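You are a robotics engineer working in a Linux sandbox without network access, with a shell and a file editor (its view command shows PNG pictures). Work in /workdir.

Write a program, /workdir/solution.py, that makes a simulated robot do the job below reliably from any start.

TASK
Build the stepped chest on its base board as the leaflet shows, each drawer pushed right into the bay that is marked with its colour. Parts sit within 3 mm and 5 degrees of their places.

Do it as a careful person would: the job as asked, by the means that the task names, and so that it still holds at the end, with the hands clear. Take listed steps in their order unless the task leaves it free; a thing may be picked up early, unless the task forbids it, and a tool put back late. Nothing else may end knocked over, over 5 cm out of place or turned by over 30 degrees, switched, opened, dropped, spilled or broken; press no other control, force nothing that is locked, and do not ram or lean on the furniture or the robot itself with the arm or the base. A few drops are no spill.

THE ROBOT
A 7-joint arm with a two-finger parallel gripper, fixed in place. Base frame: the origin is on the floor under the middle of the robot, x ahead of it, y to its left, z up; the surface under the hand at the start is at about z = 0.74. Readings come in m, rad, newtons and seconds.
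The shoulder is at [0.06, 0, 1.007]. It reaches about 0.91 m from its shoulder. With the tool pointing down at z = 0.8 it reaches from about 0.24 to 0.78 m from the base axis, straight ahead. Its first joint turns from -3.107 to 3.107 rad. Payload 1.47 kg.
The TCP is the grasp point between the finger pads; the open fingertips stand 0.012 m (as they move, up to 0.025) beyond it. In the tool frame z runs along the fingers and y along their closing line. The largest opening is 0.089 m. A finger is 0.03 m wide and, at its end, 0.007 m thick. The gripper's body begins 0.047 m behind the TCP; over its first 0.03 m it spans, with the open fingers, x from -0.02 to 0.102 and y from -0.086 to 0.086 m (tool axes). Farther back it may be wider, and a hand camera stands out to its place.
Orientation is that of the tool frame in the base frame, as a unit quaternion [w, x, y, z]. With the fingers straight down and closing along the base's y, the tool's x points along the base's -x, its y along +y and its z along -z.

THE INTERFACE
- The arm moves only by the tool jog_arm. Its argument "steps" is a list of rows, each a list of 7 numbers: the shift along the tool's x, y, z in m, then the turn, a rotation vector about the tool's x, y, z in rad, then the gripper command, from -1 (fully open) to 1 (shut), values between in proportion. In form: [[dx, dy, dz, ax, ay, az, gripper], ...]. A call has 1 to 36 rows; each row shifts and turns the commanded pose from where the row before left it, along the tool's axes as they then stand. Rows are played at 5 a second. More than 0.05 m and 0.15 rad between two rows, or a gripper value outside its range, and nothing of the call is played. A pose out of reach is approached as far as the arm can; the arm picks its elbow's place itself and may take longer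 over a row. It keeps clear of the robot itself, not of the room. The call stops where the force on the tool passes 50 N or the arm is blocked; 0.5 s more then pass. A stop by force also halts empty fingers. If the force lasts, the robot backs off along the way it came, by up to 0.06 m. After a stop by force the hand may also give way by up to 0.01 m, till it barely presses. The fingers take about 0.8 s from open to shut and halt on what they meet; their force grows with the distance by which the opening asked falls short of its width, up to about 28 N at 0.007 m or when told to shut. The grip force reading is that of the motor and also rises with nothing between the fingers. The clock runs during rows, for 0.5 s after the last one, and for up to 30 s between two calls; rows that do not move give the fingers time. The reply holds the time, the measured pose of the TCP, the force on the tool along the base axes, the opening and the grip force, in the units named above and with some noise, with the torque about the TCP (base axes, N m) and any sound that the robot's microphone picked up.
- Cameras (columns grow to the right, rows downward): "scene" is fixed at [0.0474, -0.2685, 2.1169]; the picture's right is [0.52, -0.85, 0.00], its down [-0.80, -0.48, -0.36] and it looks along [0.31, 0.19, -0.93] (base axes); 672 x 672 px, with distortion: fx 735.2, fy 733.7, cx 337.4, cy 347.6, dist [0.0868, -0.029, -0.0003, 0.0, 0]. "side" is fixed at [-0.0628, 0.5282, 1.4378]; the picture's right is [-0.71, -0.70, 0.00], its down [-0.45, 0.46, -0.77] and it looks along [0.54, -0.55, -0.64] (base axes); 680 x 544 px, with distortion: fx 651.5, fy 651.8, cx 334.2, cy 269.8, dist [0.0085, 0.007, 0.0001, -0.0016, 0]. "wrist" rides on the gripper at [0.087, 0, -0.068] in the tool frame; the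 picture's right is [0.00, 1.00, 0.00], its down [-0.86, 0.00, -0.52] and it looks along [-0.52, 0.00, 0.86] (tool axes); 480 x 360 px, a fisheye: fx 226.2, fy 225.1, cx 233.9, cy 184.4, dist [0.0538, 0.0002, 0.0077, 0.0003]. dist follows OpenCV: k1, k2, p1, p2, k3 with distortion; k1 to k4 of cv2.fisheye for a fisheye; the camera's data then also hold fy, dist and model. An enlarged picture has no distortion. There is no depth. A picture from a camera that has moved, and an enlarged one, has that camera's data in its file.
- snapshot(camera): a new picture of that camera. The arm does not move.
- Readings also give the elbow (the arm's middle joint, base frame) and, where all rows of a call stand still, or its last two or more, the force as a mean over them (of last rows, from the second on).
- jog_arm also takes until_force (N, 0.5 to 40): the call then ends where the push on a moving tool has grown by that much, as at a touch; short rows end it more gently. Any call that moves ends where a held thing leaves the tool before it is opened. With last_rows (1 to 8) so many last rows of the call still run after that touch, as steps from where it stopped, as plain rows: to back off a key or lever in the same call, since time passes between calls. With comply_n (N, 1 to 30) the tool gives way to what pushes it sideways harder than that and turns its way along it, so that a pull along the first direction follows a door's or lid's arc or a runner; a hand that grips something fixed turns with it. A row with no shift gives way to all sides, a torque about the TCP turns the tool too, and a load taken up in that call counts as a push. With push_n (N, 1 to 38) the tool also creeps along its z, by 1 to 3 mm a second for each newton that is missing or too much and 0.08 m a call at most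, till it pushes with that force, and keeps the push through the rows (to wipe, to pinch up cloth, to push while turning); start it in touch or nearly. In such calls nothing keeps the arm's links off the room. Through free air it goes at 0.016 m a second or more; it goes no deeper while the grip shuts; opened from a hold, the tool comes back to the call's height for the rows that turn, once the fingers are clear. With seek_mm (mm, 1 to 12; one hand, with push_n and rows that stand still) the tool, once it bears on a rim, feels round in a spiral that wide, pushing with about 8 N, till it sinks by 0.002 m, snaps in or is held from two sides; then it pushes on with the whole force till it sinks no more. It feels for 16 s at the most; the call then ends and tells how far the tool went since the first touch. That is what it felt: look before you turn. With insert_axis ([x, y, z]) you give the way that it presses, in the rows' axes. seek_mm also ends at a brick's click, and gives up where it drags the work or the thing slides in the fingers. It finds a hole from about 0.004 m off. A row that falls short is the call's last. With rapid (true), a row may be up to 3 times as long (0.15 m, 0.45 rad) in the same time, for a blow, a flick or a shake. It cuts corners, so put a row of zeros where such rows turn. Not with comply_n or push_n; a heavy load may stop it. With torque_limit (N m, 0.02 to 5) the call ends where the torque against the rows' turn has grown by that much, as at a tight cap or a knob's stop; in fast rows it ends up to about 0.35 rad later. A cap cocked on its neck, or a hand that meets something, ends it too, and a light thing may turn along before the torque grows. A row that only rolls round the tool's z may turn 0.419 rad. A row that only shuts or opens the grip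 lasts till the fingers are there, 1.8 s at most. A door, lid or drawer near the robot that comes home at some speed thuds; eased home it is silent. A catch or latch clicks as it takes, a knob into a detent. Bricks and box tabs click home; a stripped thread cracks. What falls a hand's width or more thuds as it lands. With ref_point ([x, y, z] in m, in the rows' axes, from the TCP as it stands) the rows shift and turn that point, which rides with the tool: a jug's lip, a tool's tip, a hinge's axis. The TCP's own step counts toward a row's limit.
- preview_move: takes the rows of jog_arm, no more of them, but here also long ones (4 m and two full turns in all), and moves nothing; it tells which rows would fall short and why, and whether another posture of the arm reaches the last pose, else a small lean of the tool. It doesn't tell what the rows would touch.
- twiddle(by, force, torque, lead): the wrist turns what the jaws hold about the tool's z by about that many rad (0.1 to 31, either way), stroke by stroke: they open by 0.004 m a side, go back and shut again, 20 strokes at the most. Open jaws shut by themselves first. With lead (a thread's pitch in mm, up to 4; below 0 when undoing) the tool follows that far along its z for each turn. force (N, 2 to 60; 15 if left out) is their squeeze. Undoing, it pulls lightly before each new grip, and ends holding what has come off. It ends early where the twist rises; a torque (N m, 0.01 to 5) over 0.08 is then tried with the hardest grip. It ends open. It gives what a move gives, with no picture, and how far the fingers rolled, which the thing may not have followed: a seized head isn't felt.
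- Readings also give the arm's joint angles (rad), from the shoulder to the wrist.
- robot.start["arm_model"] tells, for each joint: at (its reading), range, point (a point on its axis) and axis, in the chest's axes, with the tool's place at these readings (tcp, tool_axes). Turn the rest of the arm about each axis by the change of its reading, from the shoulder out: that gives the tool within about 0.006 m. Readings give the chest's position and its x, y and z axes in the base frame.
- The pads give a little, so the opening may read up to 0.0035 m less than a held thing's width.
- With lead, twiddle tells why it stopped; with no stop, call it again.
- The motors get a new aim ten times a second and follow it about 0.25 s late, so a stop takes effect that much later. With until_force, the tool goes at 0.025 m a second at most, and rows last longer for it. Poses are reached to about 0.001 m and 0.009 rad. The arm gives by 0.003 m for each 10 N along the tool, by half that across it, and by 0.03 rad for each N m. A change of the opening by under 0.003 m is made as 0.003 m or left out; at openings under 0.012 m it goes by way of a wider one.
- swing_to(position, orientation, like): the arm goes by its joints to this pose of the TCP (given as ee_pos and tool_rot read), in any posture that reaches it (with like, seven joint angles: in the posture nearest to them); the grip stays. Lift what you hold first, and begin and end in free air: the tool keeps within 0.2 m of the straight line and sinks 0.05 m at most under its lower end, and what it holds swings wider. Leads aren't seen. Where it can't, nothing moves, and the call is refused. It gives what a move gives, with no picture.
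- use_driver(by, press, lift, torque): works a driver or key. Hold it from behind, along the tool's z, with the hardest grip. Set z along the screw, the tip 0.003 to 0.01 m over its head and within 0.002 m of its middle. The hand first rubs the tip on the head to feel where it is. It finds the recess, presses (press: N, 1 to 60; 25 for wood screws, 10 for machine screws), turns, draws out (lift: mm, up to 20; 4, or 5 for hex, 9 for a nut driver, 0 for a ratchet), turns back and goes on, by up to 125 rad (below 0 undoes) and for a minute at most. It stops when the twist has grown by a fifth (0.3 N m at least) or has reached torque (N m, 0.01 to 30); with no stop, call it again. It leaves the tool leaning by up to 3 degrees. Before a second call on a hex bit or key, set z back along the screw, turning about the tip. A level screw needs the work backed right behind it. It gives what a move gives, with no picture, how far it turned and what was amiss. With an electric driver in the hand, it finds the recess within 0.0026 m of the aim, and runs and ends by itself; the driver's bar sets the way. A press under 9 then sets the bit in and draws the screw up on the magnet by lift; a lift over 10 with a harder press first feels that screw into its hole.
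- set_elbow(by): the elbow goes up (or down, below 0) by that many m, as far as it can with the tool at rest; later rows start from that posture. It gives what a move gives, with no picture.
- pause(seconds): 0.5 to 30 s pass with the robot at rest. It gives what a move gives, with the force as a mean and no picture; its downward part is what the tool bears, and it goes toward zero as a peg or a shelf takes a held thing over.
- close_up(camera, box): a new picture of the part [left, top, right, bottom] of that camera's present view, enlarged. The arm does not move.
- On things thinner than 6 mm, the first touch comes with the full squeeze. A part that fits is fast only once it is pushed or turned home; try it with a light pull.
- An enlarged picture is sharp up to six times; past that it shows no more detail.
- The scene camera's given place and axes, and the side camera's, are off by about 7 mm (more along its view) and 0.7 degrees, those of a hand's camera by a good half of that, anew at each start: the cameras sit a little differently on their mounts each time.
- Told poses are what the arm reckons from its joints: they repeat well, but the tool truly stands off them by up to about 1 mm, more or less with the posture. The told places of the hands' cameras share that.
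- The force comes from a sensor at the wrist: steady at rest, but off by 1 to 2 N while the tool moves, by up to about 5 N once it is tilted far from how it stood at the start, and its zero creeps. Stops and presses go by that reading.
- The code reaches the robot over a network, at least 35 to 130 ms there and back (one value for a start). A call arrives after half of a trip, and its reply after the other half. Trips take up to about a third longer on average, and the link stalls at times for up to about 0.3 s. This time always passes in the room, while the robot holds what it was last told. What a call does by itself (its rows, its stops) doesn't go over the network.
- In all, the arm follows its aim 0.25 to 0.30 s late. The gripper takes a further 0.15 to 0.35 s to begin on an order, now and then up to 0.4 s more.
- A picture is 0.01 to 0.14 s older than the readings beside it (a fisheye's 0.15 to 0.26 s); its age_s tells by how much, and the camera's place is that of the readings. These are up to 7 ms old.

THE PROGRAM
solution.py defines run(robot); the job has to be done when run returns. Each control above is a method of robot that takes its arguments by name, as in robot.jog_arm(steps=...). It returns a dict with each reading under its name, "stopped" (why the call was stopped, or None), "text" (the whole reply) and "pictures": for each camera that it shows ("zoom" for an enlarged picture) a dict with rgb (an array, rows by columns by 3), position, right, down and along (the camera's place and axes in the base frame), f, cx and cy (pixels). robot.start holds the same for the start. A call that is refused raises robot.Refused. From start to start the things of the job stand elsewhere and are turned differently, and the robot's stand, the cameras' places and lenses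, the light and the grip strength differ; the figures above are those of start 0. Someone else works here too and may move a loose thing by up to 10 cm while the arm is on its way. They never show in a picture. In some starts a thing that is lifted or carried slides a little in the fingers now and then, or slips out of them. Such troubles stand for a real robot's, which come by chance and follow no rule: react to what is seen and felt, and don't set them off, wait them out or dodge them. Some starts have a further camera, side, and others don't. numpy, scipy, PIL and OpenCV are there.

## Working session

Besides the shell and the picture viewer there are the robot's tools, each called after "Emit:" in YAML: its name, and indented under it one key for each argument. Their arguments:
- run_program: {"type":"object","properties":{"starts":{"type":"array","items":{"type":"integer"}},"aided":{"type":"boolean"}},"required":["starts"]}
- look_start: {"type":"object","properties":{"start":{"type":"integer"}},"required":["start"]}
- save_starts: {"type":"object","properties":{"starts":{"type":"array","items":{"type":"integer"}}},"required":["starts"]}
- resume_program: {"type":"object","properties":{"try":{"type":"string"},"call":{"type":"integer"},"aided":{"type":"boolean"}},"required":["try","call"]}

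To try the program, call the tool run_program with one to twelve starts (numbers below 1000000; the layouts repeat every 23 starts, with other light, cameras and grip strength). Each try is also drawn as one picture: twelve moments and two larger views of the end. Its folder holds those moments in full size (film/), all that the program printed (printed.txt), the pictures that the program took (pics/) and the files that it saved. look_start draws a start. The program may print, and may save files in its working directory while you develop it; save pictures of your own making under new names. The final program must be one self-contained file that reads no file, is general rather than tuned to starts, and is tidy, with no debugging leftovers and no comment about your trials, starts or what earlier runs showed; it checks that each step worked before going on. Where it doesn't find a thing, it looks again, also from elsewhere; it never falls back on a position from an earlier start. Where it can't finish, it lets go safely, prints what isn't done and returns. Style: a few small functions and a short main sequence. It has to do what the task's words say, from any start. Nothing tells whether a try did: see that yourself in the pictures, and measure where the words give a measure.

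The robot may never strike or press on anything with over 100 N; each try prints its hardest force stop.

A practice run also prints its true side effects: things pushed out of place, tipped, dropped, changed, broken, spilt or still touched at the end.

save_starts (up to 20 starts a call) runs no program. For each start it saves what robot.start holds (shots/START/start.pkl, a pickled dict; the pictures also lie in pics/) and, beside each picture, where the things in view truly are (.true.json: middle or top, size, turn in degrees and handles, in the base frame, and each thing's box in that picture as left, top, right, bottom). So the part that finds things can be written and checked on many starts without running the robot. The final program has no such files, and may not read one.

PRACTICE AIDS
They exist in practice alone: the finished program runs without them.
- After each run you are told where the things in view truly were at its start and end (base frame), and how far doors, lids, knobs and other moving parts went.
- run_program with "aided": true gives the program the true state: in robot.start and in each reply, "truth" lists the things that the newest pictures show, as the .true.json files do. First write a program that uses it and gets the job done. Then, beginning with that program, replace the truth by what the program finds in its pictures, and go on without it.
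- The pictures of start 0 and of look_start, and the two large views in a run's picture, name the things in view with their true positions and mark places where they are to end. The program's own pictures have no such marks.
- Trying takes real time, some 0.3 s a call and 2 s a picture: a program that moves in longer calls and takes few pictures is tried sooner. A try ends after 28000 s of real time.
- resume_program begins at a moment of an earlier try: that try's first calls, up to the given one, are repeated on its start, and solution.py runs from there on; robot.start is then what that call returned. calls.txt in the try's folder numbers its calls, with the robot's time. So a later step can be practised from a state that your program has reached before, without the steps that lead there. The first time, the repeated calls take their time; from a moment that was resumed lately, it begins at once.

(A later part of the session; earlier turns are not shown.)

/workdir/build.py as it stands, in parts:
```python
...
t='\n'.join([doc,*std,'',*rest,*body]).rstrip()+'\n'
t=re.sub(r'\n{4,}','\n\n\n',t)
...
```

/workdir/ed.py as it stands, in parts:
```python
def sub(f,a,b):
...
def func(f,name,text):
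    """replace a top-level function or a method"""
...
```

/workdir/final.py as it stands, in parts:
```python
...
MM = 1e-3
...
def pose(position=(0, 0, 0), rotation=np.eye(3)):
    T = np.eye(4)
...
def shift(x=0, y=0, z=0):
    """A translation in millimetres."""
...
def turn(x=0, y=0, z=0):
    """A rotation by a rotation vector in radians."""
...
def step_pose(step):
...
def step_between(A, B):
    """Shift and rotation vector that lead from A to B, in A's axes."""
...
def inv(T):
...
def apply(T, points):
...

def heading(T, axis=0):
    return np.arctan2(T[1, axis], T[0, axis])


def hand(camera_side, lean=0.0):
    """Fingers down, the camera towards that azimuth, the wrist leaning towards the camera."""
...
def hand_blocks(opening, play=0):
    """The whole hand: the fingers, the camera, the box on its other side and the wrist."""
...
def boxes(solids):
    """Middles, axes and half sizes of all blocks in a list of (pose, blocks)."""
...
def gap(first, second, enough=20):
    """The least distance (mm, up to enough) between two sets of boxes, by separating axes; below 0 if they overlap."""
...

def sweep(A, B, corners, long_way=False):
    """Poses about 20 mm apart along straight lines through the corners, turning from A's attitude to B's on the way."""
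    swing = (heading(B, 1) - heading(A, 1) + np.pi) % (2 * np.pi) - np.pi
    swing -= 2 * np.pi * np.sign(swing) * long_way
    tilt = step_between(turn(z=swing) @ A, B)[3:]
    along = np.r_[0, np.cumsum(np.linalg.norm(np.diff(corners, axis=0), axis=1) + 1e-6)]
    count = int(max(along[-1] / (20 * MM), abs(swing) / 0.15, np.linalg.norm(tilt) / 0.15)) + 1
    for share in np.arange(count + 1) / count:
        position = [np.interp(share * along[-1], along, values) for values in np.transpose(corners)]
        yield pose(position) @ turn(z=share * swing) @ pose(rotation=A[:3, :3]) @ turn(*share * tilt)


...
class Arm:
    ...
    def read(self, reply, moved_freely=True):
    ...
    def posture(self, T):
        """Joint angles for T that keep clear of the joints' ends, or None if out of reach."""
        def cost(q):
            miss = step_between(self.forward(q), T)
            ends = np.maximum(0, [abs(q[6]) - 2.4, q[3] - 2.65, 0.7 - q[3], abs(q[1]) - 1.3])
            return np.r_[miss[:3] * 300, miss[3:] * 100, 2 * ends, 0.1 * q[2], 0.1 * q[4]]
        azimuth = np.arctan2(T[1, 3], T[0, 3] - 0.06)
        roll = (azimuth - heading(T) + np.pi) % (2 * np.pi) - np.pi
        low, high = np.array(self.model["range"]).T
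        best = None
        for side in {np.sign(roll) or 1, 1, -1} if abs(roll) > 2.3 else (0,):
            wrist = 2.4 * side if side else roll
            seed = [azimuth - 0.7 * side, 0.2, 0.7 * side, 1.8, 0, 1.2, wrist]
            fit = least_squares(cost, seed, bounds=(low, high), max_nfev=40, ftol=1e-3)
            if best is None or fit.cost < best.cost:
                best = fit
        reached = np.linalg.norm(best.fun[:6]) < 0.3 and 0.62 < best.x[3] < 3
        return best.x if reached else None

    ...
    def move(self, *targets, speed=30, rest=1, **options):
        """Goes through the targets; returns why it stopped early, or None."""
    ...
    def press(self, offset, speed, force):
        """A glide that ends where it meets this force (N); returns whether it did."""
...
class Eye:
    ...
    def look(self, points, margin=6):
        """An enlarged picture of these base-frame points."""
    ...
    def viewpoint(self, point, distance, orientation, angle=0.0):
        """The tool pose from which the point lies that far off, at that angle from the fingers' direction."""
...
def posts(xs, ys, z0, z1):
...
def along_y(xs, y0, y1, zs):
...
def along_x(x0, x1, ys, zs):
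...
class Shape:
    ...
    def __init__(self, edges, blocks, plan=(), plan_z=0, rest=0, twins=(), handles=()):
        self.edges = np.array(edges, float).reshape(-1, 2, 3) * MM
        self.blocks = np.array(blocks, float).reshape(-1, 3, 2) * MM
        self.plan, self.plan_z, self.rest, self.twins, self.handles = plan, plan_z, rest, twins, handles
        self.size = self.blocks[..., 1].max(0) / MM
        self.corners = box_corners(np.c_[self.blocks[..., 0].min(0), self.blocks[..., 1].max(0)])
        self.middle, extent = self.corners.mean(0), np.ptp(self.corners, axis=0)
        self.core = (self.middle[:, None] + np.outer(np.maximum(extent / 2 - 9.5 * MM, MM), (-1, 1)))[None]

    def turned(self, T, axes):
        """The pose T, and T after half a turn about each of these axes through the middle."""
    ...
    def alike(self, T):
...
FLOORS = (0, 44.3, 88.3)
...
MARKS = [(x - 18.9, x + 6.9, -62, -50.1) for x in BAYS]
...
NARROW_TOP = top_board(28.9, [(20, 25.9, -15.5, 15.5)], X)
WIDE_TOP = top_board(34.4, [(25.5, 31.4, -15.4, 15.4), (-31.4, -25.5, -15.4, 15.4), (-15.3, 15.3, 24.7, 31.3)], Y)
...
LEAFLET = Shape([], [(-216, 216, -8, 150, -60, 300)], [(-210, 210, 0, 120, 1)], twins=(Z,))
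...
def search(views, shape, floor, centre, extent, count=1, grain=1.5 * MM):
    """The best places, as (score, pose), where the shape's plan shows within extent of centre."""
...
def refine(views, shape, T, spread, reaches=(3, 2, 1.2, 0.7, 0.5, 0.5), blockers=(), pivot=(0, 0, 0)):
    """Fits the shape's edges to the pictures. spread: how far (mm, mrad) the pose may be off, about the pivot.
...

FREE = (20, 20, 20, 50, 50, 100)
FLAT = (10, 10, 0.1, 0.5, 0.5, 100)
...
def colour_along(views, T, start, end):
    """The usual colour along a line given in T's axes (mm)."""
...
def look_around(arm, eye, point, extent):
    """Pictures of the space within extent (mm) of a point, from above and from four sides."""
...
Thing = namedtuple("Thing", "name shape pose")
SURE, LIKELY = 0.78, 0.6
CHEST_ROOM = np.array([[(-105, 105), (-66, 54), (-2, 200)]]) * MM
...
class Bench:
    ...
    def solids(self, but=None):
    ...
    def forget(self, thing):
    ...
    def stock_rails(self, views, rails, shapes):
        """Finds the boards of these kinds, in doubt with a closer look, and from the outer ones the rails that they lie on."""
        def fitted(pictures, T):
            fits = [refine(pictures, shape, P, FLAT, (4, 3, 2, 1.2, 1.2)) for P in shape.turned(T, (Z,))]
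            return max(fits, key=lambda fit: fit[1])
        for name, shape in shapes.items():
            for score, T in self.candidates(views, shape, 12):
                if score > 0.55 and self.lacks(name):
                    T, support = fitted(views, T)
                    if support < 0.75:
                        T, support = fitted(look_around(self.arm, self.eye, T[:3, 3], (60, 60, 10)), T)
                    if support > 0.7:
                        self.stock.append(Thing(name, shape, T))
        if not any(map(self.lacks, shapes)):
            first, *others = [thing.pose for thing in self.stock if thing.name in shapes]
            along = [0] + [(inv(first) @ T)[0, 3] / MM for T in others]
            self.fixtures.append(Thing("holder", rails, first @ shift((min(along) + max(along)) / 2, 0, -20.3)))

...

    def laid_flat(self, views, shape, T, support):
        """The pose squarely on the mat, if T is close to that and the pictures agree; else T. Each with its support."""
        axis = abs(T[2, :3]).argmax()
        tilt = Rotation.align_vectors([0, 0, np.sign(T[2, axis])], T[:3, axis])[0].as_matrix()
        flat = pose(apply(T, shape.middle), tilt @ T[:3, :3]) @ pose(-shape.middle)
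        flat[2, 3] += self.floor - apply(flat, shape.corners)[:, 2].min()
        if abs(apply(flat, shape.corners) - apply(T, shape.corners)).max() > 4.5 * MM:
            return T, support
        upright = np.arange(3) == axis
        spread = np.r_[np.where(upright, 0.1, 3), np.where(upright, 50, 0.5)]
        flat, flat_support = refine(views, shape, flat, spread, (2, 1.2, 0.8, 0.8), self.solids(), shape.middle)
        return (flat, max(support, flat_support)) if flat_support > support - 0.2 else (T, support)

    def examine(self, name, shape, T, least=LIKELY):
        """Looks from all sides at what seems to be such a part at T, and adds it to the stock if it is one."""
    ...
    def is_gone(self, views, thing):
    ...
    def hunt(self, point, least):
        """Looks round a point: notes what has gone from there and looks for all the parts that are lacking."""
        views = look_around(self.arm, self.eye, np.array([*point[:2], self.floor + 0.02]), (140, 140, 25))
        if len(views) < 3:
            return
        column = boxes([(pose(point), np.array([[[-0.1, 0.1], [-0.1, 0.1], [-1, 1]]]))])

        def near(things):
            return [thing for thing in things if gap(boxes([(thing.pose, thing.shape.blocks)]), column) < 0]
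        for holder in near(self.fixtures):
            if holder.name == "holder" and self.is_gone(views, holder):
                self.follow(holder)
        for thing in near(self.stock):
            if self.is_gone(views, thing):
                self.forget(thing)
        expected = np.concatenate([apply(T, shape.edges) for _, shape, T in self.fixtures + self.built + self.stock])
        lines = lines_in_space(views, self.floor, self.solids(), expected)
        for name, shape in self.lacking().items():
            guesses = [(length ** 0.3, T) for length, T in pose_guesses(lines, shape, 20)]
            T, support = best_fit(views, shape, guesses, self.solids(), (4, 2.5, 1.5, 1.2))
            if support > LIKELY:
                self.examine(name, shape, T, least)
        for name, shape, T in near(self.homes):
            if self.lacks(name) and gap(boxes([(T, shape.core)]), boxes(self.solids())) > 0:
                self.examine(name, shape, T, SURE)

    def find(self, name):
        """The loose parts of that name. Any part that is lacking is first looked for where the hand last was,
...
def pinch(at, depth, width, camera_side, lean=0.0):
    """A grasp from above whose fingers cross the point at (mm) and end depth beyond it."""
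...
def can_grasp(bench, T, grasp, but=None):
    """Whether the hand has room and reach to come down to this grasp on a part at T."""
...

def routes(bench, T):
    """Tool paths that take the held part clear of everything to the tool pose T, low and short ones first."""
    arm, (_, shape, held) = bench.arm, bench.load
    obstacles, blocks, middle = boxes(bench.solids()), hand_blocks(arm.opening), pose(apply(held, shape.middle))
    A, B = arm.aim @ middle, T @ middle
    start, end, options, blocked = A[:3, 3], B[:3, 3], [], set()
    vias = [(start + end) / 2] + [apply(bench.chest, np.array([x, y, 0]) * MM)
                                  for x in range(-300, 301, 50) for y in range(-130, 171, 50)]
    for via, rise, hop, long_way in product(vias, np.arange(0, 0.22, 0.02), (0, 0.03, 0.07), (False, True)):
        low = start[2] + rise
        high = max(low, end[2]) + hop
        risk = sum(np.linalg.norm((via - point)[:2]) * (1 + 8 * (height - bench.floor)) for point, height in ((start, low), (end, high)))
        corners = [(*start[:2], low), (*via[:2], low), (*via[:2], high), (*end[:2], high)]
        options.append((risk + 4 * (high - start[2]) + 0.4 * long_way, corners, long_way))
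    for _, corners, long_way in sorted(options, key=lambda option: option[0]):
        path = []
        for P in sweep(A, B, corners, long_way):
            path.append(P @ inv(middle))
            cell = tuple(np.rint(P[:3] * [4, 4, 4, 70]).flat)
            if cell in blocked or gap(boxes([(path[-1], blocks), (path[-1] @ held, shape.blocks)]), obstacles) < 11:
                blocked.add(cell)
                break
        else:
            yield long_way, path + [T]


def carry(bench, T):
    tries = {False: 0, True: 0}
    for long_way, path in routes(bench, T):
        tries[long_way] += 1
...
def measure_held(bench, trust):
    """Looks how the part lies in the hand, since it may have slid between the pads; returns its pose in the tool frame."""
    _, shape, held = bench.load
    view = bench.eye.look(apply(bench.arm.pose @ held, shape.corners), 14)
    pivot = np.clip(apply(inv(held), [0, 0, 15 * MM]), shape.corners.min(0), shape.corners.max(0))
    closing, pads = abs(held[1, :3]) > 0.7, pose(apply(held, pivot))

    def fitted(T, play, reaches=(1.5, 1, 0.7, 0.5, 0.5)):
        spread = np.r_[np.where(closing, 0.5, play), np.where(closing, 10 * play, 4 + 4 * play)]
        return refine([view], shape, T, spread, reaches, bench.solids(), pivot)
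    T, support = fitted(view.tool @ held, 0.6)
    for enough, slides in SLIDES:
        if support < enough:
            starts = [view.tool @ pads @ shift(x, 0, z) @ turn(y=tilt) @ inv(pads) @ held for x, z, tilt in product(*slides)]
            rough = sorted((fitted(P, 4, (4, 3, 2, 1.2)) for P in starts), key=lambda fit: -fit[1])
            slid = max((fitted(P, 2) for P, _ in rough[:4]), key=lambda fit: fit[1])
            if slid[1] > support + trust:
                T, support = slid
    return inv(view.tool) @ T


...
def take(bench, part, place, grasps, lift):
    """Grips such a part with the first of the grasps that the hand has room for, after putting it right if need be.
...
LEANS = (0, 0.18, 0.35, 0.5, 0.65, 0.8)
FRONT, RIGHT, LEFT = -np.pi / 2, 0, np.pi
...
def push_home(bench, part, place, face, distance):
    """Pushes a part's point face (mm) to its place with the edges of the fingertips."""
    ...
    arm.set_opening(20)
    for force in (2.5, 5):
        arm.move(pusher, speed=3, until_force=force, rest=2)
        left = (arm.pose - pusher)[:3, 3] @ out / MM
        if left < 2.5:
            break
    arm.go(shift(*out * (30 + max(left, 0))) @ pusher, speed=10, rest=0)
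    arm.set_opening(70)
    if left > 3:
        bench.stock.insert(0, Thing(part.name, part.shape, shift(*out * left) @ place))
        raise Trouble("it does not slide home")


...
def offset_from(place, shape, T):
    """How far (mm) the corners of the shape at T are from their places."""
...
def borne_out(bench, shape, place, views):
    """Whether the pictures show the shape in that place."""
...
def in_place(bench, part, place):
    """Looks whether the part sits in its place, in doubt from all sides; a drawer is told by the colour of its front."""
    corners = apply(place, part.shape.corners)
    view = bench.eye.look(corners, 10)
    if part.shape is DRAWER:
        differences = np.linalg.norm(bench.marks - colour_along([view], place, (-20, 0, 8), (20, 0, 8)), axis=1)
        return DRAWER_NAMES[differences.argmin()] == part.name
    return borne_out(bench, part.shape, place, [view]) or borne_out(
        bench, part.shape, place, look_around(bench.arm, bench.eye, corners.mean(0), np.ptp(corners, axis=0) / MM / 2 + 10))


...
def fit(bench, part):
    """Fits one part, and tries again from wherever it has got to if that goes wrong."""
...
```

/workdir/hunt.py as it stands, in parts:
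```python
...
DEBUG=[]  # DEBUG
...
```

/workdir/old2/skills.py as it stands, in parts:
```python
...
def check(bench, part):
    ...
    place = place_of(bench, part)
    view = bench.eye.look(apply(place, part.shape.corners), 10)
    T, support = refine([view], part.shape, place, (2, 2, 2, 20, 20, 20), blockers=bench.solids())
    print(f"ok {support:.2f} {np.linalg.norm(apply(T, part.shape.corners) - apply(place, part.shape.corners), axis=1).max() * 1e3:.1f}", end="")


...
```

```bash
cd /workdir; cat > e1.py <<'E'
from ed import *
sub('core.py','''def sweep(A, B, corners, long_way=False):
    """Poses about 20 mm apart along straight lines through the corners, turning from A's attitude to B's on the way."""
    swing = (heading(B, 1) - heading(A, 1) + np.pi) % (2 * np.pi) - np.pi
    swing -= 2 * np.pi * np.sign(swing) * long_way
''','''def sweep(A, B, corners, extra_turns=0):
    """Poses about 20 mm apart along straight lines through the corners, turning from A's attitude to B's on the way."""
    swing = wrapped(heading(B, 1) - heading(A, 1)) + 2 * np.pi * extra_turns
''')
sub('core.py','''def heading(T, axis=0):''','''def wrapped(angle):
    return (angle + np.pi) % (2 * np.pi) - np.pi


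def heading(T, axis=0):''')
sub('core.py','roll = (azimuth - heading(T) + np.pi) % (2 * np.pi) - np.pi','roll = wrapped(azimuth - heading(T))')
func('handling.py','routes','''def routes(bench, T):
    """Tool paths that take the held part clear of everything to the tool pose T, low and short ones first.
    With each, whether it turns the hand the long way round, which unwinds the wrist."""
    arm, (_, shape, held) = bench.arm, bench.load
    obstacles, blocks, middle = boxes(bench.solids()), hand_blocks(arm.opening), pose(apply(held, shape.middle))
    A, B = arm.aim @ middle, T @ middle
    start, end, options, blocked = A[:3, 3], B[:3, 3], [], set()
    sway = np.arctan2(end[1], end[0]) - np.arctan2(start[1], start[0])
    unwinding = 1 if arm.reply["joint angles"][6] + sway > wrapped(heading(B, 1) - heading(A, 1)) else -1
    vias = [(start + end) / 2] + [apply(bench.chest, np.array([x, y, 0]) * MM)
                                  for x in range(-300, 301, 50) for y in range(-130, 171, 50)]
    for via, rise, hop, long_way in product(vias, np.arange(0, 0.22, 0.02), (0, 0.03, 0.07), (False, True)):
        low = start[2] + rise
        high = max(low, end[2]) + hop
        risk = sum(np.linalg.norm((via - point)[:2]) * (1 + 8 * (height - bench.floor))
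                   for point, height in ((start, low), (end, high)))
        corners = [(*start[:2], low), (*via[:2], low), (*via[:2], high), (*end[:2], high)]
        options.append((risk + 4 * (high - start[2]) + 0.4 * long_way, corners, long_way))
    for _, corners, long_way in sorted(options, key=lambda option: option[0]):
        path = []
        for P in sweep(A, B, corners, unwinding * long_way):
            path.append(P @ inv(middle))
            cell = tuple(np.rint(P[:3] * [4, 4, 4, 70]).flat)
            if cell in blocked or gap(boxes([(path[-1], blocks), (path[-1] @ held, shape.blocks)]), obstacles) < 11:
                blocked.add(cell)
                break
        else:
            yield long_way, path + [T]
''')
sub('vision.py','extent / 2 - 9.5 * MM','extent / 2 - 12.5 * MM')
sub('bench.py','''        for thing in near(self.stock):
            if self.is_gone(views, thing):
                print("gone", thing.name, end=" ")  # DEBUG
                self.forget(thing)
''','''        for thing in near(self.stock):
            if self.is_gone(views, thing):
                print("gone", thing.name, end=" ")  # DEBUG
                self.forget(thing)
                self.examine(*thing, FAMILIAR)
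''')
sub('bench.py','self.examine(name, shape, T, SURE)\n\n    def find','self.examine(name, shape, T, min(least, FAMILIAR))\n\n    def find')
sub('bench.py','SURE, LIKELY = 0.78, 0.6','SURE, FAMILIAR, LIKELY = 0.78, 0.7, 0.6  # the support needed for a new place, for a known one, and at the least')
sub('skills.py','''    for force in (2.5, 5):
        arm.move(pusher, speed=3, until_force=force, rest=2)
        left = (arm.pose - pusher)[:3, 3] @ out / MM
        print(f"push {left:.1f}", *[np.round(arm.reply["force"])] * bool(arm.reply["stopped"]), end=" ")  # DEBUG
        if left < 2.5:
            break
''','''    left = (arm.pose - pusher)[:3, 3] @ out / MM
    for force, enough in ((2.5, 1.2), (2.5, 1.2), (5, 2.5)):
        if left > enough:
            arm.press(-out * left, 3, force)
            left = (arm.pose - pusher)[:3, 3] @ out / MM
            print(f"push {left:.1f}", *[np.round(arm.reply["force"])] * bool(arm.reply["stopped"]), end=" ")  # DEBUG
''')
E
python3 e1.py; python3 build.py; awk 'length($0)>124 {print FILENAME": "FNR": "length($0)}' final.py | wc -l; awk 'length($0)>124' final.py
```

```text
1729 lines
20
    edges += (along_y([8.5], -35, 34, (height - 44, height - 50)) + along_x(4.5, 8.5, [-35], (height - 44, height - 50))) * ledge
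    edges += along_y((-3, 3), -29, -15, [-12]) + along_y((-3, 3), 15, 29, [-12]) + along_y((-1.5, 1.5), -13, 13, [height + 7.5])
    edges += along_x(-19.5, 19.5, [72.8], [31]) + along_x(-20, 20, [78.3], (2, 29.3)) + posts((-21.3, 21.3), [78.3], 2, 29.3)
    blocks = [(-23.3, 23.3, 0, 5.8, 0, 36.9), (-23.3, 23.3, 0, 75, 0, 31), (-21.3, 21.3, 0, 78.3, 2, 29.3), (-6.5, 6.5, -14, 0, 12, 25)]
        cells = np.clip(np.int32(((points - poses[some, None, :3, 3]) @ poses[some, :3, :3] - low) / MM), 0, np.array(free.shape) - 1)
        """Finds the boards of these kinds, in doubt with a closer look, and from the outer ones the rails that they lie on."""
                stands = [self.eye.viewpoint(apply(T, [0, 0, 0.06]), distance, hand(heading(T) + np.pi / 2 + share * side, lean), 0.2)
        leaflet = search(views, LEAFLET, self.floor, apply(self.chest, [0.17, 0.25, 0]), np.array([0.16, 0.4]), grain=4 * MM)[0][1]
        self.marks = np.array([colour_along(views, self.chest, (x0 + 3, -56, 0), (x1 - 3, -56, 0)) for x0, x1, _, _ in MARKS])
        views = look_around(self.arm, self.eye, apply(T, shape.middle), np.ptp(apply(T, shape.corners), axis=0) / MM / 2 + 10)
NUDGES = ((0, 0), (0, 0), (0, 1), (0, -1), (1.4, 0), (-1.4, 0), (1.4, 1.2), (-1.4, -1.2), (1.4, -1.2), (-1.4, 1.2), (2.8, 0), (-2.8, 0))
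    T, support = max((refine([view], thing.shape, shift(*(T @ grasp.pose)[:3, 1] * aside) @ T, spread, blockers=bench.solids(thing))
    bench.load = thing._replace(pose=step_pose(step_between(arm.pose, T @ grasp.pose) * (1, 0, 1, 0, 1, 0)) @ inv(grasp.pose))
            starts = [view.tool @ pads @ shift(x, 0, z) @ turn(y=tilt) @ inv(pads) @ held for x, z, tilt in product(*slides)]
                    yield list(islice((T for T in places if any(can_grasp(bench, T, grasp, thing) for grasp in onward)), 12))
    take(bench, part, place, [pinch((0, 0, 23), 13 - 8 * lean, 6, side, lean) for lean in LEANS for side in (RIGHT, LEFT)], 30)
    return min(np.linalg.norm(apply(P, shape.corners) - apply(place, shape.corners), axis=1).max() for P in shape.alike(T)) / MM
    return support > (0.85 if shape in (NARROW_TOP, WIDE_TOP) else 0.6 + 0.1 * (len(views) > 1)) and offset_from(place, shape, T) < 3
PLAN += [Part(name, DRAWER, (BAYS[bay], -42.7, z), fit_drawer) for bay, name in enumerate(DRAWER_NAMES) for z in FLOORS[:3 - bay]]
        print(f"Stopped at the {bench.wanted[0].name}: {reason}. Not fitted:", ", ".join(part.name for part in bench.wanted))
```

```bash
cd /workdir; cat > e1.py <<'E'
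from ed import *
sub('vision.py','''    edges += (along_y([8.5], -35, 34, (height - 44, height - 50)) + along_x(4.5, 8.5, [-35], (height - 44, height - 50))) * ledge
''','''    ledge_heights = (height - 44, height - 50) if ledge else ()
    edges += along_y([8.5], -35, 34, ledge_heights) + along_x(4.5, 8.5, [-35], ledge_heights)
''')
sub('vision.py','''    edges += along_y((-3, 3), -29, -15, [-12]) + along_y((-3, 3), 15, 29, [-12]) + along_y((-1.5, 1.5), -13, 13, [height + 7.5])
''','''    edges += along_y((-3, 3), -29, -15, [-12]) + along_y((-3, 3), 15, 29, [-12])
    edges += along_y((-1.5, 1.5), -13, 13, [height + 7.5])
''')
sub('vision.py','''    edges += along_x(-19.5, 19.5, [72.8], [31]) + along_x(-20, 20, [78.3], (2, 29.3)) + posts((-21.3, 21.3), [78.3], 2, 29.3)
    blocks = [(-23.3, 23.3, 0, 5.8, 0, 36.9), (-23.3, 23.3, 0, 75, 0, 31), (-21.3, 21.3, 0, 78.3, 2, 29.3), (-6.5, 6.5, -14, 0, 12, 25)]
''','''    edges += along_x(-19.5, 19.5, [72.8], [31]) + along_x(-20, 20, [78.3], (2, 29.3))
    edges += posts((-21.3, 21.3), [78.3], 2, 29.3)
    blocks = [(-23.3, 23.3, 0, 5.8, 0, 36.9), (-23.3, 23.3, 0, 75, 0, 31), (-21.3, 21.3, 0, 78.3, 2, 29.3),
              (-6.5, 6.5, -14, 0, 12, 25)]
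''')
sub('hunt.py','''        cells = np.clip(np.int32(((points - poses[some, None, :3, 3]) @ poses[some, :3, :3] - low) / MM), 0, np.array(free.shape) - 1)
''','''        local = (points - poses[some, None, :3, 3]) @ poses[some, :3, :3]
        cells = np.clip(np.int32((local - low) / MM), 0, np.array(free.shape) - 1)
''')
sub('bench.py','Finds the boards of these kinds, in doubt with a closer look, and from the outer ones the rails that they lie on.','Finds the boards of these kinds, in doubt with a closer look, and from them the rails that they lie on.')
sub('bench.py','''                stands = [self.eye.viewpoint(apply(T, [0, 0, 0.06]), distance, hand(heading(T) + np.pi / 2 + share * side, lean), 0.2)
''','''                target, facing = apply(T, [0, 0, 0.06]), heading(T) + np.pi / 2
                stands = [self.eye.viewpoint(target, distance, hand(facing + share * side, lean), 0.2)
''')
sub('bench.py','''        leaflet = search(views, LEAFLET, self.floor, apply(self.chest, [0.17, 0.25, 0]), np.array([0.16, 0.4]), grain=4 * MM)[0][1]
''','''        behind = apply(self.chest, [0.17, 0.25, 0])
        leaflet = search(views, LEAFLET, self.floor, behind, np.array([0.16, 0.4]), grain=4 * MM)[0][1]
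''')
sub('bench.py','''        self.marks = np.array([colour_along(views, self.chest, (x0 + 3, -56, 0), (x1 - 3, -56, 0)) for x0, x1, _, _ in MARKS])
''','''        self.marks = np.array([colour_along(views, self.chest, (left + 3, -56, 0), (right - 3, -56, 0))
                               for left, right, _, _ in MARKS])
''')
sub('bench.py','''        views = look_around(self.arm, self.eye, apply(T, shape.middle), np.ptp(apply(T, shape.corners), axis=0) / MM / 2 + 10)
''','''        views = self.close_views(shape, T)
''')
sub('bench.py','''    def laid_flat(self''','''    def close_views(self, shape, T):
        """Pictures of the shape at T from all sides."""
        corners = apply(T, shape.corners)
        return look_around(self.arm, self.eye, corners.mean(0), np.ptp(corners, axis=0) / MM / 2 + 10)

    def laid_flat(self''')
sub('bench.py','fitted(look_around(self.arm, self.eye, T[:3, 3], (60, 60, 10)), T)','fitted(self.close_views(shape, T), T)')
sub('skills.py','''    corners = apply(place, part.shape.corners)
    view = bench.eye.look(corners, 10)
''','''    view = bench.eye.look(apply(place, part.shape.corners), 10)
''')
sub('skills.py','''    return borne_out(bench, part.shape, place, [view]) or borne_out(
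        bench, part.shape, place, look_around(bench.arm, bench.eye, corners.mean(0), np.ptp(corners, axis=0) / MM / 2 + 10))
''','''    return (borne_out(bench, part.shape, place, [view])
            or borne_out(bench, part.shape, place, bench.close_views(part.shape, place)))
''')
sub('handling.py','''(1.4, 0), (-1.4, 0), (1.4, 1.2), (-1.4, -1.2), (1.4, -1.2), (-1.4, 1.2), (2.8, 0), (-2.8, 0))''','''(1.4, 0), (-1.4, 0),
          (1.4, 1.2), (-1.4, -1.2), (1.4, -1.2), (-1.4, 1.2), (2.8, 0), (-2.8, 0))''')
sub('handling.py','''    T, support = max((refine([view], thing.shape, shift(*(T @ grasp.pose)[:3, 1] * aside) @ T, spread, blockers=bench.solids(thing))
                      for aside in (0, 2.5, -2.5)), key=lambda fit: fit[1])
''','''    guesses = [shift(*(T @ grasp.pose)[:3, 1] * aside) @ T for aside in (0, 2.5, -2.5)]
    T, support = best_of(refine([view], thing.shape, P, spread, blockers=bench.solids(thing)) for P in guesses)
''')
sub('handling.py','''    bench.load = thing._replace(pose=step_pose(step_between(arm.pose, T @ grasp.pose) * (1, 0, 1, 0, 1, 0)) @ inv(grasp.pose))
''','''    along_pads = step_between(arm.pose, T @ grasp.pose) * (1, 0, 1, 0, 1, 0)
    bench.load = thing._replace(pose=step_pose(along_pads) @ inv(grasp.pose))
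''')
sub('handling.py','''            starts = [view.tool @ pads @ shift(x, 0, z) @ turn(y=tilt) @ inv(pads) @ held for x, z, tilt in product(*slides)]
''','''            starts = [view.tool @ pads @ shift(x, 0, z) @ turn(y=tilt) @ inv(pads) @ held
                      for x, z, tilt in product(*slides)]
''')
sub('handling.py','slid = max((fitted(P, 2) for P, _ in rough[:4]), key=lambda fit: fit[1])','slid = best_of(fitted(P, 2) for P, _ in rough[:4])')
sub('bench.py','''            fits = [refine(pictures, shape, P, FLAT, (4, 3, 2, 1.2, 1.2)) for P in shape.turned(T, (Z,))]
            return max(fits, key=lambda fit: fit[1])
''','''            return best_of(refine(pictures, shape, P, FLAT, (4, 3, 2, 1.2, 1.2)) for P in shape.turned(T, (Z,)))
''')
sub('vision.py','''FREE = (20,''','''def best_of(fits):
    return max(fits, key=lambda fit: fit[1])


FREE = (20,''')
sub('handling.py','''                    yield list(islice((T for T in places if any(can_grasp(bench, T, grasp, thing) for grasp in onward)), 12))
''','''                    handy = (T for T in places if any(can_grasp(bench, T, grasp, thing) for grasp in onward))
                    yield list(islice(handy, 12))
''')
sub('skills.py','''    take(bench, part, place, [pinch((0, 0, 23), 13 - 8 * lean, 6, side, lean) for lean in LEANS for side in (RIGHT, LEFT)], 30)
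''','''    grasps = [pinch((0, 0, 23), 13 - 8 * lean, 6, side, lean) for lean in LEANS for side in (RIGHT, LEFT)]
    take(bench, part, place, grasps, 30)
''')
sub('skills.py','''    return min(np.linalg.norm(apply(P, shape.corners) - apply(place, shape.corners), axis=1).max() for P in shape.alike(T)) / MM
''','''    corners = apply(place, shape.corners)
    return min(np.linalg.norm(apply(P, shape.corners) - corners, axis=1).max() for P in shape.alike(T)) / MM
''')
sub('skills.py','''    return support > (0.85 if shape in (NARROW_TOP, WIDE_TOP) else 0.6 + 0.1 * (len(views) > 1)) and offset_from(place, shape, T) < 3
''','''    needed = 0.85 if shape in (NARROW_TOP, WIDE_TOP) else FAMILIAR if len(views) > 1 else LIKELY
    return support > needed and offset_from(place, shape, T) < 3
''')
sub('skills.py','''fit_drawer) for bay, name in enumerate(DRAWER_NAMES) for z in FLOORS[:3 - bay]]''','''fit_drawer)
         for bay, name in enumerate(DRAWER_NAMES) for z in FLOORS[:3 - bay]]''')
sub('skills.py','''        print(f"Stopped at the {bench.wanted[0].name}: {reason}. Not fitted:", ", ".join(part.name for part in bench.wanted))
''','''        print(f"Stopped at the {bench.wanted[0].name}: {reason}.")
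        print("Not fitted:", ", ".join(part.name for part in bench.wanted))
''')
E
python3 e1.py; python3 build.py; awk 'length($0)>124' final.py; cat > lint.py <<'E'
import ast,builtins,collections,re
src=open('/workdir/final.py').read();t=ast.parse(src)
defs=set();uses=collections.Counter()
for n in ast.walk(t):
    if isinstance(n,(ast.FunctionDef,ast.ClassDef)): defs.add(n.name)
    elif isinstance(n,ast.Name):
        if isinstance(n.ctx,ast.Store): defs.add(n.id)
        else: uses[n.id]+=1
    elif isinstance(n,ast.Attribute):
        if isinstance(n.ctx,ast.Load): uses['.'+n.attr]+=1
        else: defs.add(n.attr)
    elif isinstance(n,ast.arg): defs.add(n.arg)
    elif isinstance(n,ast.alias): defs.add(n.asname or n.name)
print('undefined',[u for u in uses if u[0]!='.' and u not in defs and not hasattr(builtins,u)])
print('unused',[d for d in defs if not uses[d] and not uses['.'+d]])
for f in ast.walk(t):
    if isinstance(f,ast.FunctionDef):
        st={n.id for n in ast.walk(f) if isinstance(n,ast.Name) and isinstance(n.ctx,ast.Store)}|{a.arg for a in f.args.args}
        ld={n.id for n in ast.walk(f) if isinstance(n,ast.Name) and isinstance(n.ctx,ast.Load)}
        if st-ld-{'_','self'}: print(f.name,st-ld-{'_'})
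top=collections.Counter(n.name for n in t.body if isinstance(n,(ast.FunctionDef,ast.ClassDef)));print([k for k,v in top.items() if v>1])
print(re.findall(r'.*(?:print|open\(|DEBUG|devrun).*',src))
E
python3 lint.py
```

```text
1753 lines
undefined ['reason', 'refusal']
unused ['__init__', '_']
[]
['        print(f"Stopped at the {bench.wanted[0].name}: {reason}.")', '        print("Not fitted:", ", ".join(part.name for part in bench.wanted))']
```

```bash
cd /workdir; cp final.py solution.py; cp final.py fallback_043.py
```

```text
(no output)
```

Emit:
run_program:
  starts: [12,13,14,15,16,17]

```text
start 12: the program ran to its end; ended at 1116 s after 642 calls; force stops 0; side effects: none; picture: runs/043_start12/film.png
truly, at the start (base frame, m): tall end upright middle [0.64, 0.15, 0.819], turned -109.0 degrees; tall inner upright middle [0.606, 0.054, 0.819], turned -109.0 degrees; medium upright middle [0.656, 0.195, 0.797], turned -109.0 degrees; short upright middle [0.623, 0.103, 0.775], turned -109.0 degrees; tall back panel middle [0.611, -0.407, 0.807], turned -91.0 degrees; medium back panel middle [0.613, -0.337, 0.787], turned -91.0 degrees; short back panel middle [0.609, -0.477, 0.775], turned -91.0 degrees; wide top board middle [0.336, 0.274, 0.764], turned -93.0 degrees; narrow top board middle [0.331, 0.171, 0.764], turned -93.0 degrees; narrow top board middle [0.326, 0.078, 0.764], turned -93.0 degrees; crest strip middle [0.608, -0.547, 0.77], turned -91.0 degrees; blue chest drawer middle [0.514, -0.416, 0.758], turned -70.0 degrees; shelf board middle [0.456, 0.226, 0.763], turned -88.0 degrees; blue chest drawer middle [0.366, -0.3, 0.758], turned 90.0 degrees; shelf board middle [0.459, 0.141, 0.763], turned -88.0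 degrees; blue chest drawer middle [0.375, -0.514, 0.758], turned -118.0 degrees
truly, at the end (base frame, m): tall end upright middle [0.516, -0.044, 0.819], turned -90.0 degrees; tall inner upright middle [0.516, -0.103, 0.819], turned -90.0 degrees; medium upright middle [0.516, -0.16, 0.797], turned -90.0 degrees; short upright middle [0.516, -0.215, 0.775], turned -90.0 degrees; tall back panel middle [0.553, -0.073, 0.821], turned -90.0 degrees; medium back panel middle [0.553, -0.129, 0.799], turned -90.0 degrees; short back panel middle [0.553, -0.187, 0.777], turned 90.0 degrees; wide top board middle [0.516, -0.072, 0.888], turned -90.0 degrees; narrow top board middle [0.516, -0.135, 0.844], turned -90.0 degrees; narrow top board middle [0.515, -0.192, 0.8], turned -90.0 degrees; crest strip middle [0.544, -0.072, 0.9], turned -90.0 degrees; blue chest drawer middle [0.505, -0.073, 0.82], turned -90.0 degrees; shelf board middle [0.511, -0.13, 0.799], turned -90.0 degrees; blue chest drawer middle [0.505, -0.072, 0.864], turned -90.0 degrees; shelf board middle [0.51, -0.073, 0.843], turned -90.0 degrees; blue chest drawer middle [0.504, -0.073, 0.776], turned -90.0 degrees

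start 13: the program ran to its end; ended at 1441 s after 899 calls; force stops 0; side effects: none; picture: runs/043_start13/film.png
truly, at the start (base frame, m): tall end upright middle [0.72, 0.221, 0.819], turned -74.0 degrees; tall inner upright middle [0.748, 0.123, 0.819], turned -74.0 degrees; medium upright middle [0.707, 0.267, 0.797], turned -74.0 degrees; short upright middle [0.734, 0.173, 0.775], turned -74.0 degrees; tall back panel middle [0.691, -0.315, 0.807], turned -86.0 degrees; medium back panel middle [0.686, -0.246, 0.787], turned -86.0 degrees; short back panel middle [0.696, -0.385, 0.775], turned -86.0 degrees; wide top board middle [0.41, 0.351, 0.764], turned -96.0 degrees; narrow top board middle [0.4, 0.248, 0.764], turned -96.0 degrees; narrow top board middle [0.39, 0.156, 0.764], turned -96.0 degrees; crest strip middle [0.701, -0.455, 0.77], turned -86.0 degrees; blue chest drawer middle [0.585, -0.312, 0.758], turned -81.0 degrees; shelf board middle [0.548, 0.331, 0.763], turned -93.0 degrees; blue chest drawer middle [0.421, -0.166, 0.758], turned -115.0 degrees; shelf board middle [0.544, 0.246, 0.763], turned -93.0 degrees; blue chest drawer middle [0.466, -0.427, 0.758], turned -76.0 degrees
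truly, at the end (base frame, m): tall end upright middle [0.566, 0.056, 0.819], turned -90.0 degrees; tall inner upright middle [0.566, -0.003, 0.819], turned -90.0 degrees; medium upright middle [0.566, -0.06, 0.797], turned -90.0 degrees; short upright middle [0.566, -0.115, 0.775], turned -90.0 degrees; tall back panel middle [0.603, 0.028, 0.821], turned 90.0 degrees; medium back panel middle [0.603, -0.029, 0.799], turned -90.0 degrees; short back panel middle [0.603, -0.087, 0.777], turned -90.0 degrees; wide top board middle [0.566, 0.028, 0.888], turned -90.0 degrees; narrow top board middle [0.566, -0.092, 0.8], turned -90.0 degrees; narrow top board middle [0.566, -0.035, 0.844], turned -90.0 degrees; crest strip middle [0.594, 0.028, 0.9], turned -90.0 degrees; blue chest drawer middle [0.555, 0.028, 0.82], turned -90.0 degrees; shelf board middle [0.561, 0.027, 0.843], turned -90.0 degrees; blue chest drawer middle [0.555, 0.027, 0.776], turned -90.0 degrees; shelf board middle [0.561, 0.027, 0.799], turned -90.0 degrees; blue chest drawer middle [0.555, 0.028, 0.864], turned -90.0 degrees

start 14: the program ran to its end; ended at 1430 s after 833 calls; force stops 0; side effects: none; picture: runs/043_start14/film.png
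truly, at the start (base frame, m): tall end upright middle [0.75, 0.221, 0.819], turned -119.0 degrees; tall inner upright middle [0.701, 0.131, 0.819], turned -119.0 degrees; medium upright middle [0.773, 0.263, 0.797], turned -119.0 degrees; short upright middle [0.726, 0.177, 0.775], turned -119.0 degrees; tall back panel middle [0.619, -0.278, 0.807], turned -87.0 degrees; medium back panel middle [0.615, -0.208, 0.787], turned -87.0 degrees; short back panel middle [0.624, -0.348, 0.775], turned -87.0 degrees; wide top board middle [0.354, 0.432, 0.764], turned -96.0 degrees; narrow top board middle [0.343, 0.329, 0.764], turned -96.0 degrees; narrow top board middle [0.333, 0.237, 0.764], turned -96.0 degrees; crest strip middle [0.628, -0.417, 0.77], turned -87.0 degrees; blue chest drawer middle [0.489, -0.291, 0.758], turned -98.0 degrees; shelf board middle [0.525, 0.398, 0.763], turned -75.0 degrees; blue chest drawer middle [0.381, -0.185, 0.758], turned -75.0 degrees; shelf board middle [0.548, 0.316, 0.763], turned -75.0 degrees; blue chest drawer middle [0.381, -0.411, 0.758], turned -61.0 degrees
truly, at the end (base frame, m): tall end upright middle [0.516, 0.106, 0.819], turned -90.0 degrees; tall inner upright middle [0.516, 0.047, 0.819], turned -90.0 degrees; medium upright middle [0.516, -0.01, 0.797], turned -90.0 degrees; short upright middle [0.516, -0.065, 0.775], turned -90.0 degrees; tall back panel middle [0.553, 0.078, 0.821], turned -90.0 degrees; medium back panel middle [0.553, 0.021, 0.799], turned -90.0 degrees; short back panel middle [0.553, -0.037, 0.777], turned -90.0 degrees; wide top board middle [0.516, 0.077, 0.888], turned -90.0 degrees; narrow top board middle [0.517, 0.014, 0.844], turned -90.0 degrees; narrow top board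 middle [0.516, -0.042, 0.8], turned -90.0 degrees; crest strip middle [0.545, 0.077, 0.9], turned -90.0 degrees; blue chest drawer middle [0.505, 0.077, 0.82], turned -90.0 degrees; shelf board middle [0.512, 0.02, 0.799], turned -90.0 degrees; blue chest drawer middle [0.505, 0.077, 0.864], turned -90.0 degrees; shelf board middle [0.511, 0.077, 0.799], turned -90.0 degrees; blue chest drawer middle [0.505, 0.077, 0.776], turned -90.0 degrees

start 15: the program ran to its end; ended at 1063 s after 618 calls; force stops 0; side effects: none; picture: runs/043_start15/film.png
truly, at the start (base frame, m): tall end upright middle [0.6, 0.242, 0.819], turned -74.0 degrees; tall inner upright middle [0.629, 0.144, 0.819], turned -74.0 degrees; medium upright middle [0.587, 0.288, 0.797], turned -74.0 degrees; short upright middle [0.614, 0.194, 0.775], turned -74.0 degrees; tall back panel middle [0.575, -0.384, 0.807], turned -90.0 degrees; medium back panel middle [0.575, -0.314, 0.787], turned -90.0 degrees; short back panel middle [0.575, -0.454, 0.775], turned -90.0 degrees; wide top board middle [0.301, 0.212, 0.764], turned -90.0 degrees; narrow top board middle [0.302, 0.109, 0.764], turned -90.0 degrees; narrow top board middle [0.302, 0.016, 0.764], turned -90.0 degrees; crest strip middle [0.575, -0.524, 0.77], turned -90.0 degrees; blue chest drawer middle [0.451, -0.371, 0.758], turned -92.0 degrees; shelf board middle [0.458, 0.301, 0.763], turned -93.0 degrees; blue chest drawer middle [0.32, -0.283, 0.758], turned -99.0 degrees; shelf board middle [0.453, 0.216, 0.763], turned -93.0 degrees; blue chest drawer middle [0.35, -0.446, 0.758], turned -83.0 degrees
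truly, at the end (base frame, m): tall end upright middle [0.465, 0.005, 0.819], turned -90.0 degrees; tall inner upright middle [0.465, -0.054, 0.819], turned -90.0 degrees; medium upright middle [0.465, -0.111, 0.797], turned -90.0 degrees; short upright middle [0.464, -0.166, 0.775], turned -90.0 degrees; tall back panel middle [0.502, -0.024, 0.821], turned -90.0 degrees; medium back panel middle [0.502, -0.081, 0.799], turned -90.0 degrees; short back panel middle [0.502, -0.138, 0.777], turned -90.0 degrees; wide top board middle [0.464, -0.023, 0.888], turned -90.0 degrees; narrow top board middle [0.464, -0.143, 0.8], turned -91.0 degrees; narrow top board middle [0.465, -0.086, 0.844], turned -90.0 degrees; crest strip middle [0.492, -0.023, 0.9], turned -90.0 degrees; blue chest drawer middle [0.454, -0.024, 0.776], turned -90.0 degrees; shelf board middle [0.46, -0.081, 0.799], turned -90.0 degrees; blue chest drawer middle [0.454, -0.024, 0.82], turned -90.0 degrees; shelf board middle [0.46, -0.024, 0.799], turned -90.0 degrees; blue chest drawer middle [0.454, -0.024, 0.864], turned -90.0 degrees

start 16: the program ran to its end; ended at 1310 s after 810 calls; force stops 0; side effects: none; picture: runs/043_start16/film.png
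truly, at the start (base frame, m): tall end upright middle [0.716, 0.047, 0.819], turned -77.0 degrees; tall inner upright middle [0.739, -0.052, 0.819], turned -77.0 degrees; medium upright middle [0.705, 0.094, 0.797], turned -77.0 degrees; short upright middle [0.727, -0.002, 0.775], turned -77.0 degrees; tall back panel middle [0.666, -0.437, 0.807], turned -88.0 degrees; medium back panel middle [0.664, -0.367, 0.787], turned -88.0 degrees; short back panel middle [0.667, -0.507, 0.775], turned -88.0 degrees; wide top board middle [0.408, 0.15, 0.764], turned -83.0 degrees; narrow top board middle [0.42, 0.047, 0.764], turned -83.0 degrees; narrow top board middle [0.431, -0.045, 0.764], turned -83.0 degrees; crest strip middle [0.669, -0.577, 0.77], turned -88.0 degrees; blue chest drawer middle [0.555, -0.421, 0.758], turned -98.0 degrees; shelf board middle [0.529, 0.272, 0.763], turned -91.0 degrees; blue chest drawer middle [0.422, -0.32, 0.758], turned -169.0 degrees; shelf board middle [0.527, 0.187, 0.763], turned -91.0 degrees; blue chest drawer middle [0.434, -0.545, 0.758], turned -84.0 degrees
truly, at the end (base frame, m): tall end upright middle [0.566, -0.044, 0.819], turned -90.0 degrees; tall inner upright middle [0.566, -0.103, 0.819], turned -90.0 degrees; medium upright middle [0.566, -0.16, 0.797], turned -90.0 degrees; short upright middle [0.566, -0.215, 0.775], turned -90.0 degrees; tall back panel middle [0.603, -0.073, 0.821], turned 90.0 degrees; medium back panel middle [0.603, -0.13, 0.799], turned -90.0 degrees; short back panel middle [0.603, -0.187, 0.777], turned 90.0 degrees; wide top board middle [0.566, -0.073, 0.888], turned -90.0 degrees; narrow top board middle [0.566, -0.192, 0.8], turned -90.0 degrees; narrow top board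 middle [0.566, -0.135, 0.844], turned -90.0 degrees; crest strip middle [0.671, -0.577, 0.77], turned -88.0 degrees; blue chest drawer middle [0.555, -0.073, 0.864], turned -90.0 degrees; shelf board middle [0.561, -0.073, 0.843], turned -90.0 degrees; blue chest drawer middle [0.555, -0.073, 0.776], turned -90.0 degrees; shelf board middle [0.561, -0.13, 0.799], turned -90.0 degrees; blue chest drawer middle [0.555, -0.073, 0.82], turned -90.0 degrees
Stopped at the crest strip: it lies where the hand cannot get at it.
Not fitted: crest strip

start 17: the program ran to its end; ended at 1269 s after 759 calls; force stops 0; side effects: none; picture: runs/043_start17/film.png
truly, at the start (base frame, m): tall end upright middle [0.664, 0.311, 0.819], turned -68.0 degrees; tall inner upright middle [0.702, 0.216, 0.819], turned -68.0 degrees; medium upright middle [0.646, 0.356, 0.797], turned -68.0 degrees; short upright middle [0.683, 0.265, 0.775], turned -68.0 degrees; tall back panel middle [0.619, -0.276, 0.807], turned -92.0 degrees; medium back panel middle [0.621, -0.206, 0.787], turned -92.0 degrees; short back panel middle [0.616, -0.346, 0.775], turned -92.0 degrees; wide top board middle [0.337, 0.342, 0.764], turned -84.0 degrees; narrow top board middle [0.348, 0.239, 0.764], turned -84.0 degrees; narrow top board middle [0.358, 0.147, 0.764], turned -84.0 degrees; crest strip middle [0.614, -0.416, 0.77], turned -92.0 degrees; blue chest drawer middle [0.505, -0.277, 0.758], turned -89.0 degrees; shelf board middle [0.482, 0.403, 0.763], turned -95.0 degrees; blue chest drawer middle [0.35, -0.119, 0.758], turned 121.0 degrees; shelf board middle [0.474, 0.318, 0.763], turned -95.0 degrees; blue chest drawer middle [0.372, -0.416, 0.758], turned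 -86.0 degrees
truly, at the end (base frame, m): tall end upright middle [0.516, 0.106, 0.819], turned -90.0 degrees; tall inner upright middle [0.516, 0.047, 0.819], turned -90.0 degrees; medium upright middle [0.516, -0.01, 0.797], turned -90.0 degrees; short upright middle [0.516, -0.065, 0.775], turned -90.0 degrees; tall back panel middle [0.553, 0.078, 0.821], turned -90.0 degrees; medium back panel middle [0.553, 0.021, 0.799], turned -90.0 degrees; short back panel middle [0.553, -0.037, 0.777], turned -90.0 degrees; wide top board middle [0.516, 0.077, 0.888], turned -90.0 degrees; narrow top board middle [0.516, 0.015, 0.844], turned -91.0 degrees; narrow top board middle [0.516, -0.042, 0.8], turned -91.0 degrees; crest strip middle [0.544, 0.077, 0.9], turned -90.0 degrees; blue chest drawer middle [0.504, 0.077, 0.776], turned -90.0 degrees; shelf board middle [0.511, 0.02, 0.799], turned -90.0 degrees; blue chest drawer middle [0.505, 0.078, 0.864], turned -90.0 degrees; shelf board middle [0.511, 0.077, 0.799], turned -89.0 degrees; blue chest drawer middle [0.505, 0.077, 0.82], turned -90.0 degrees
```

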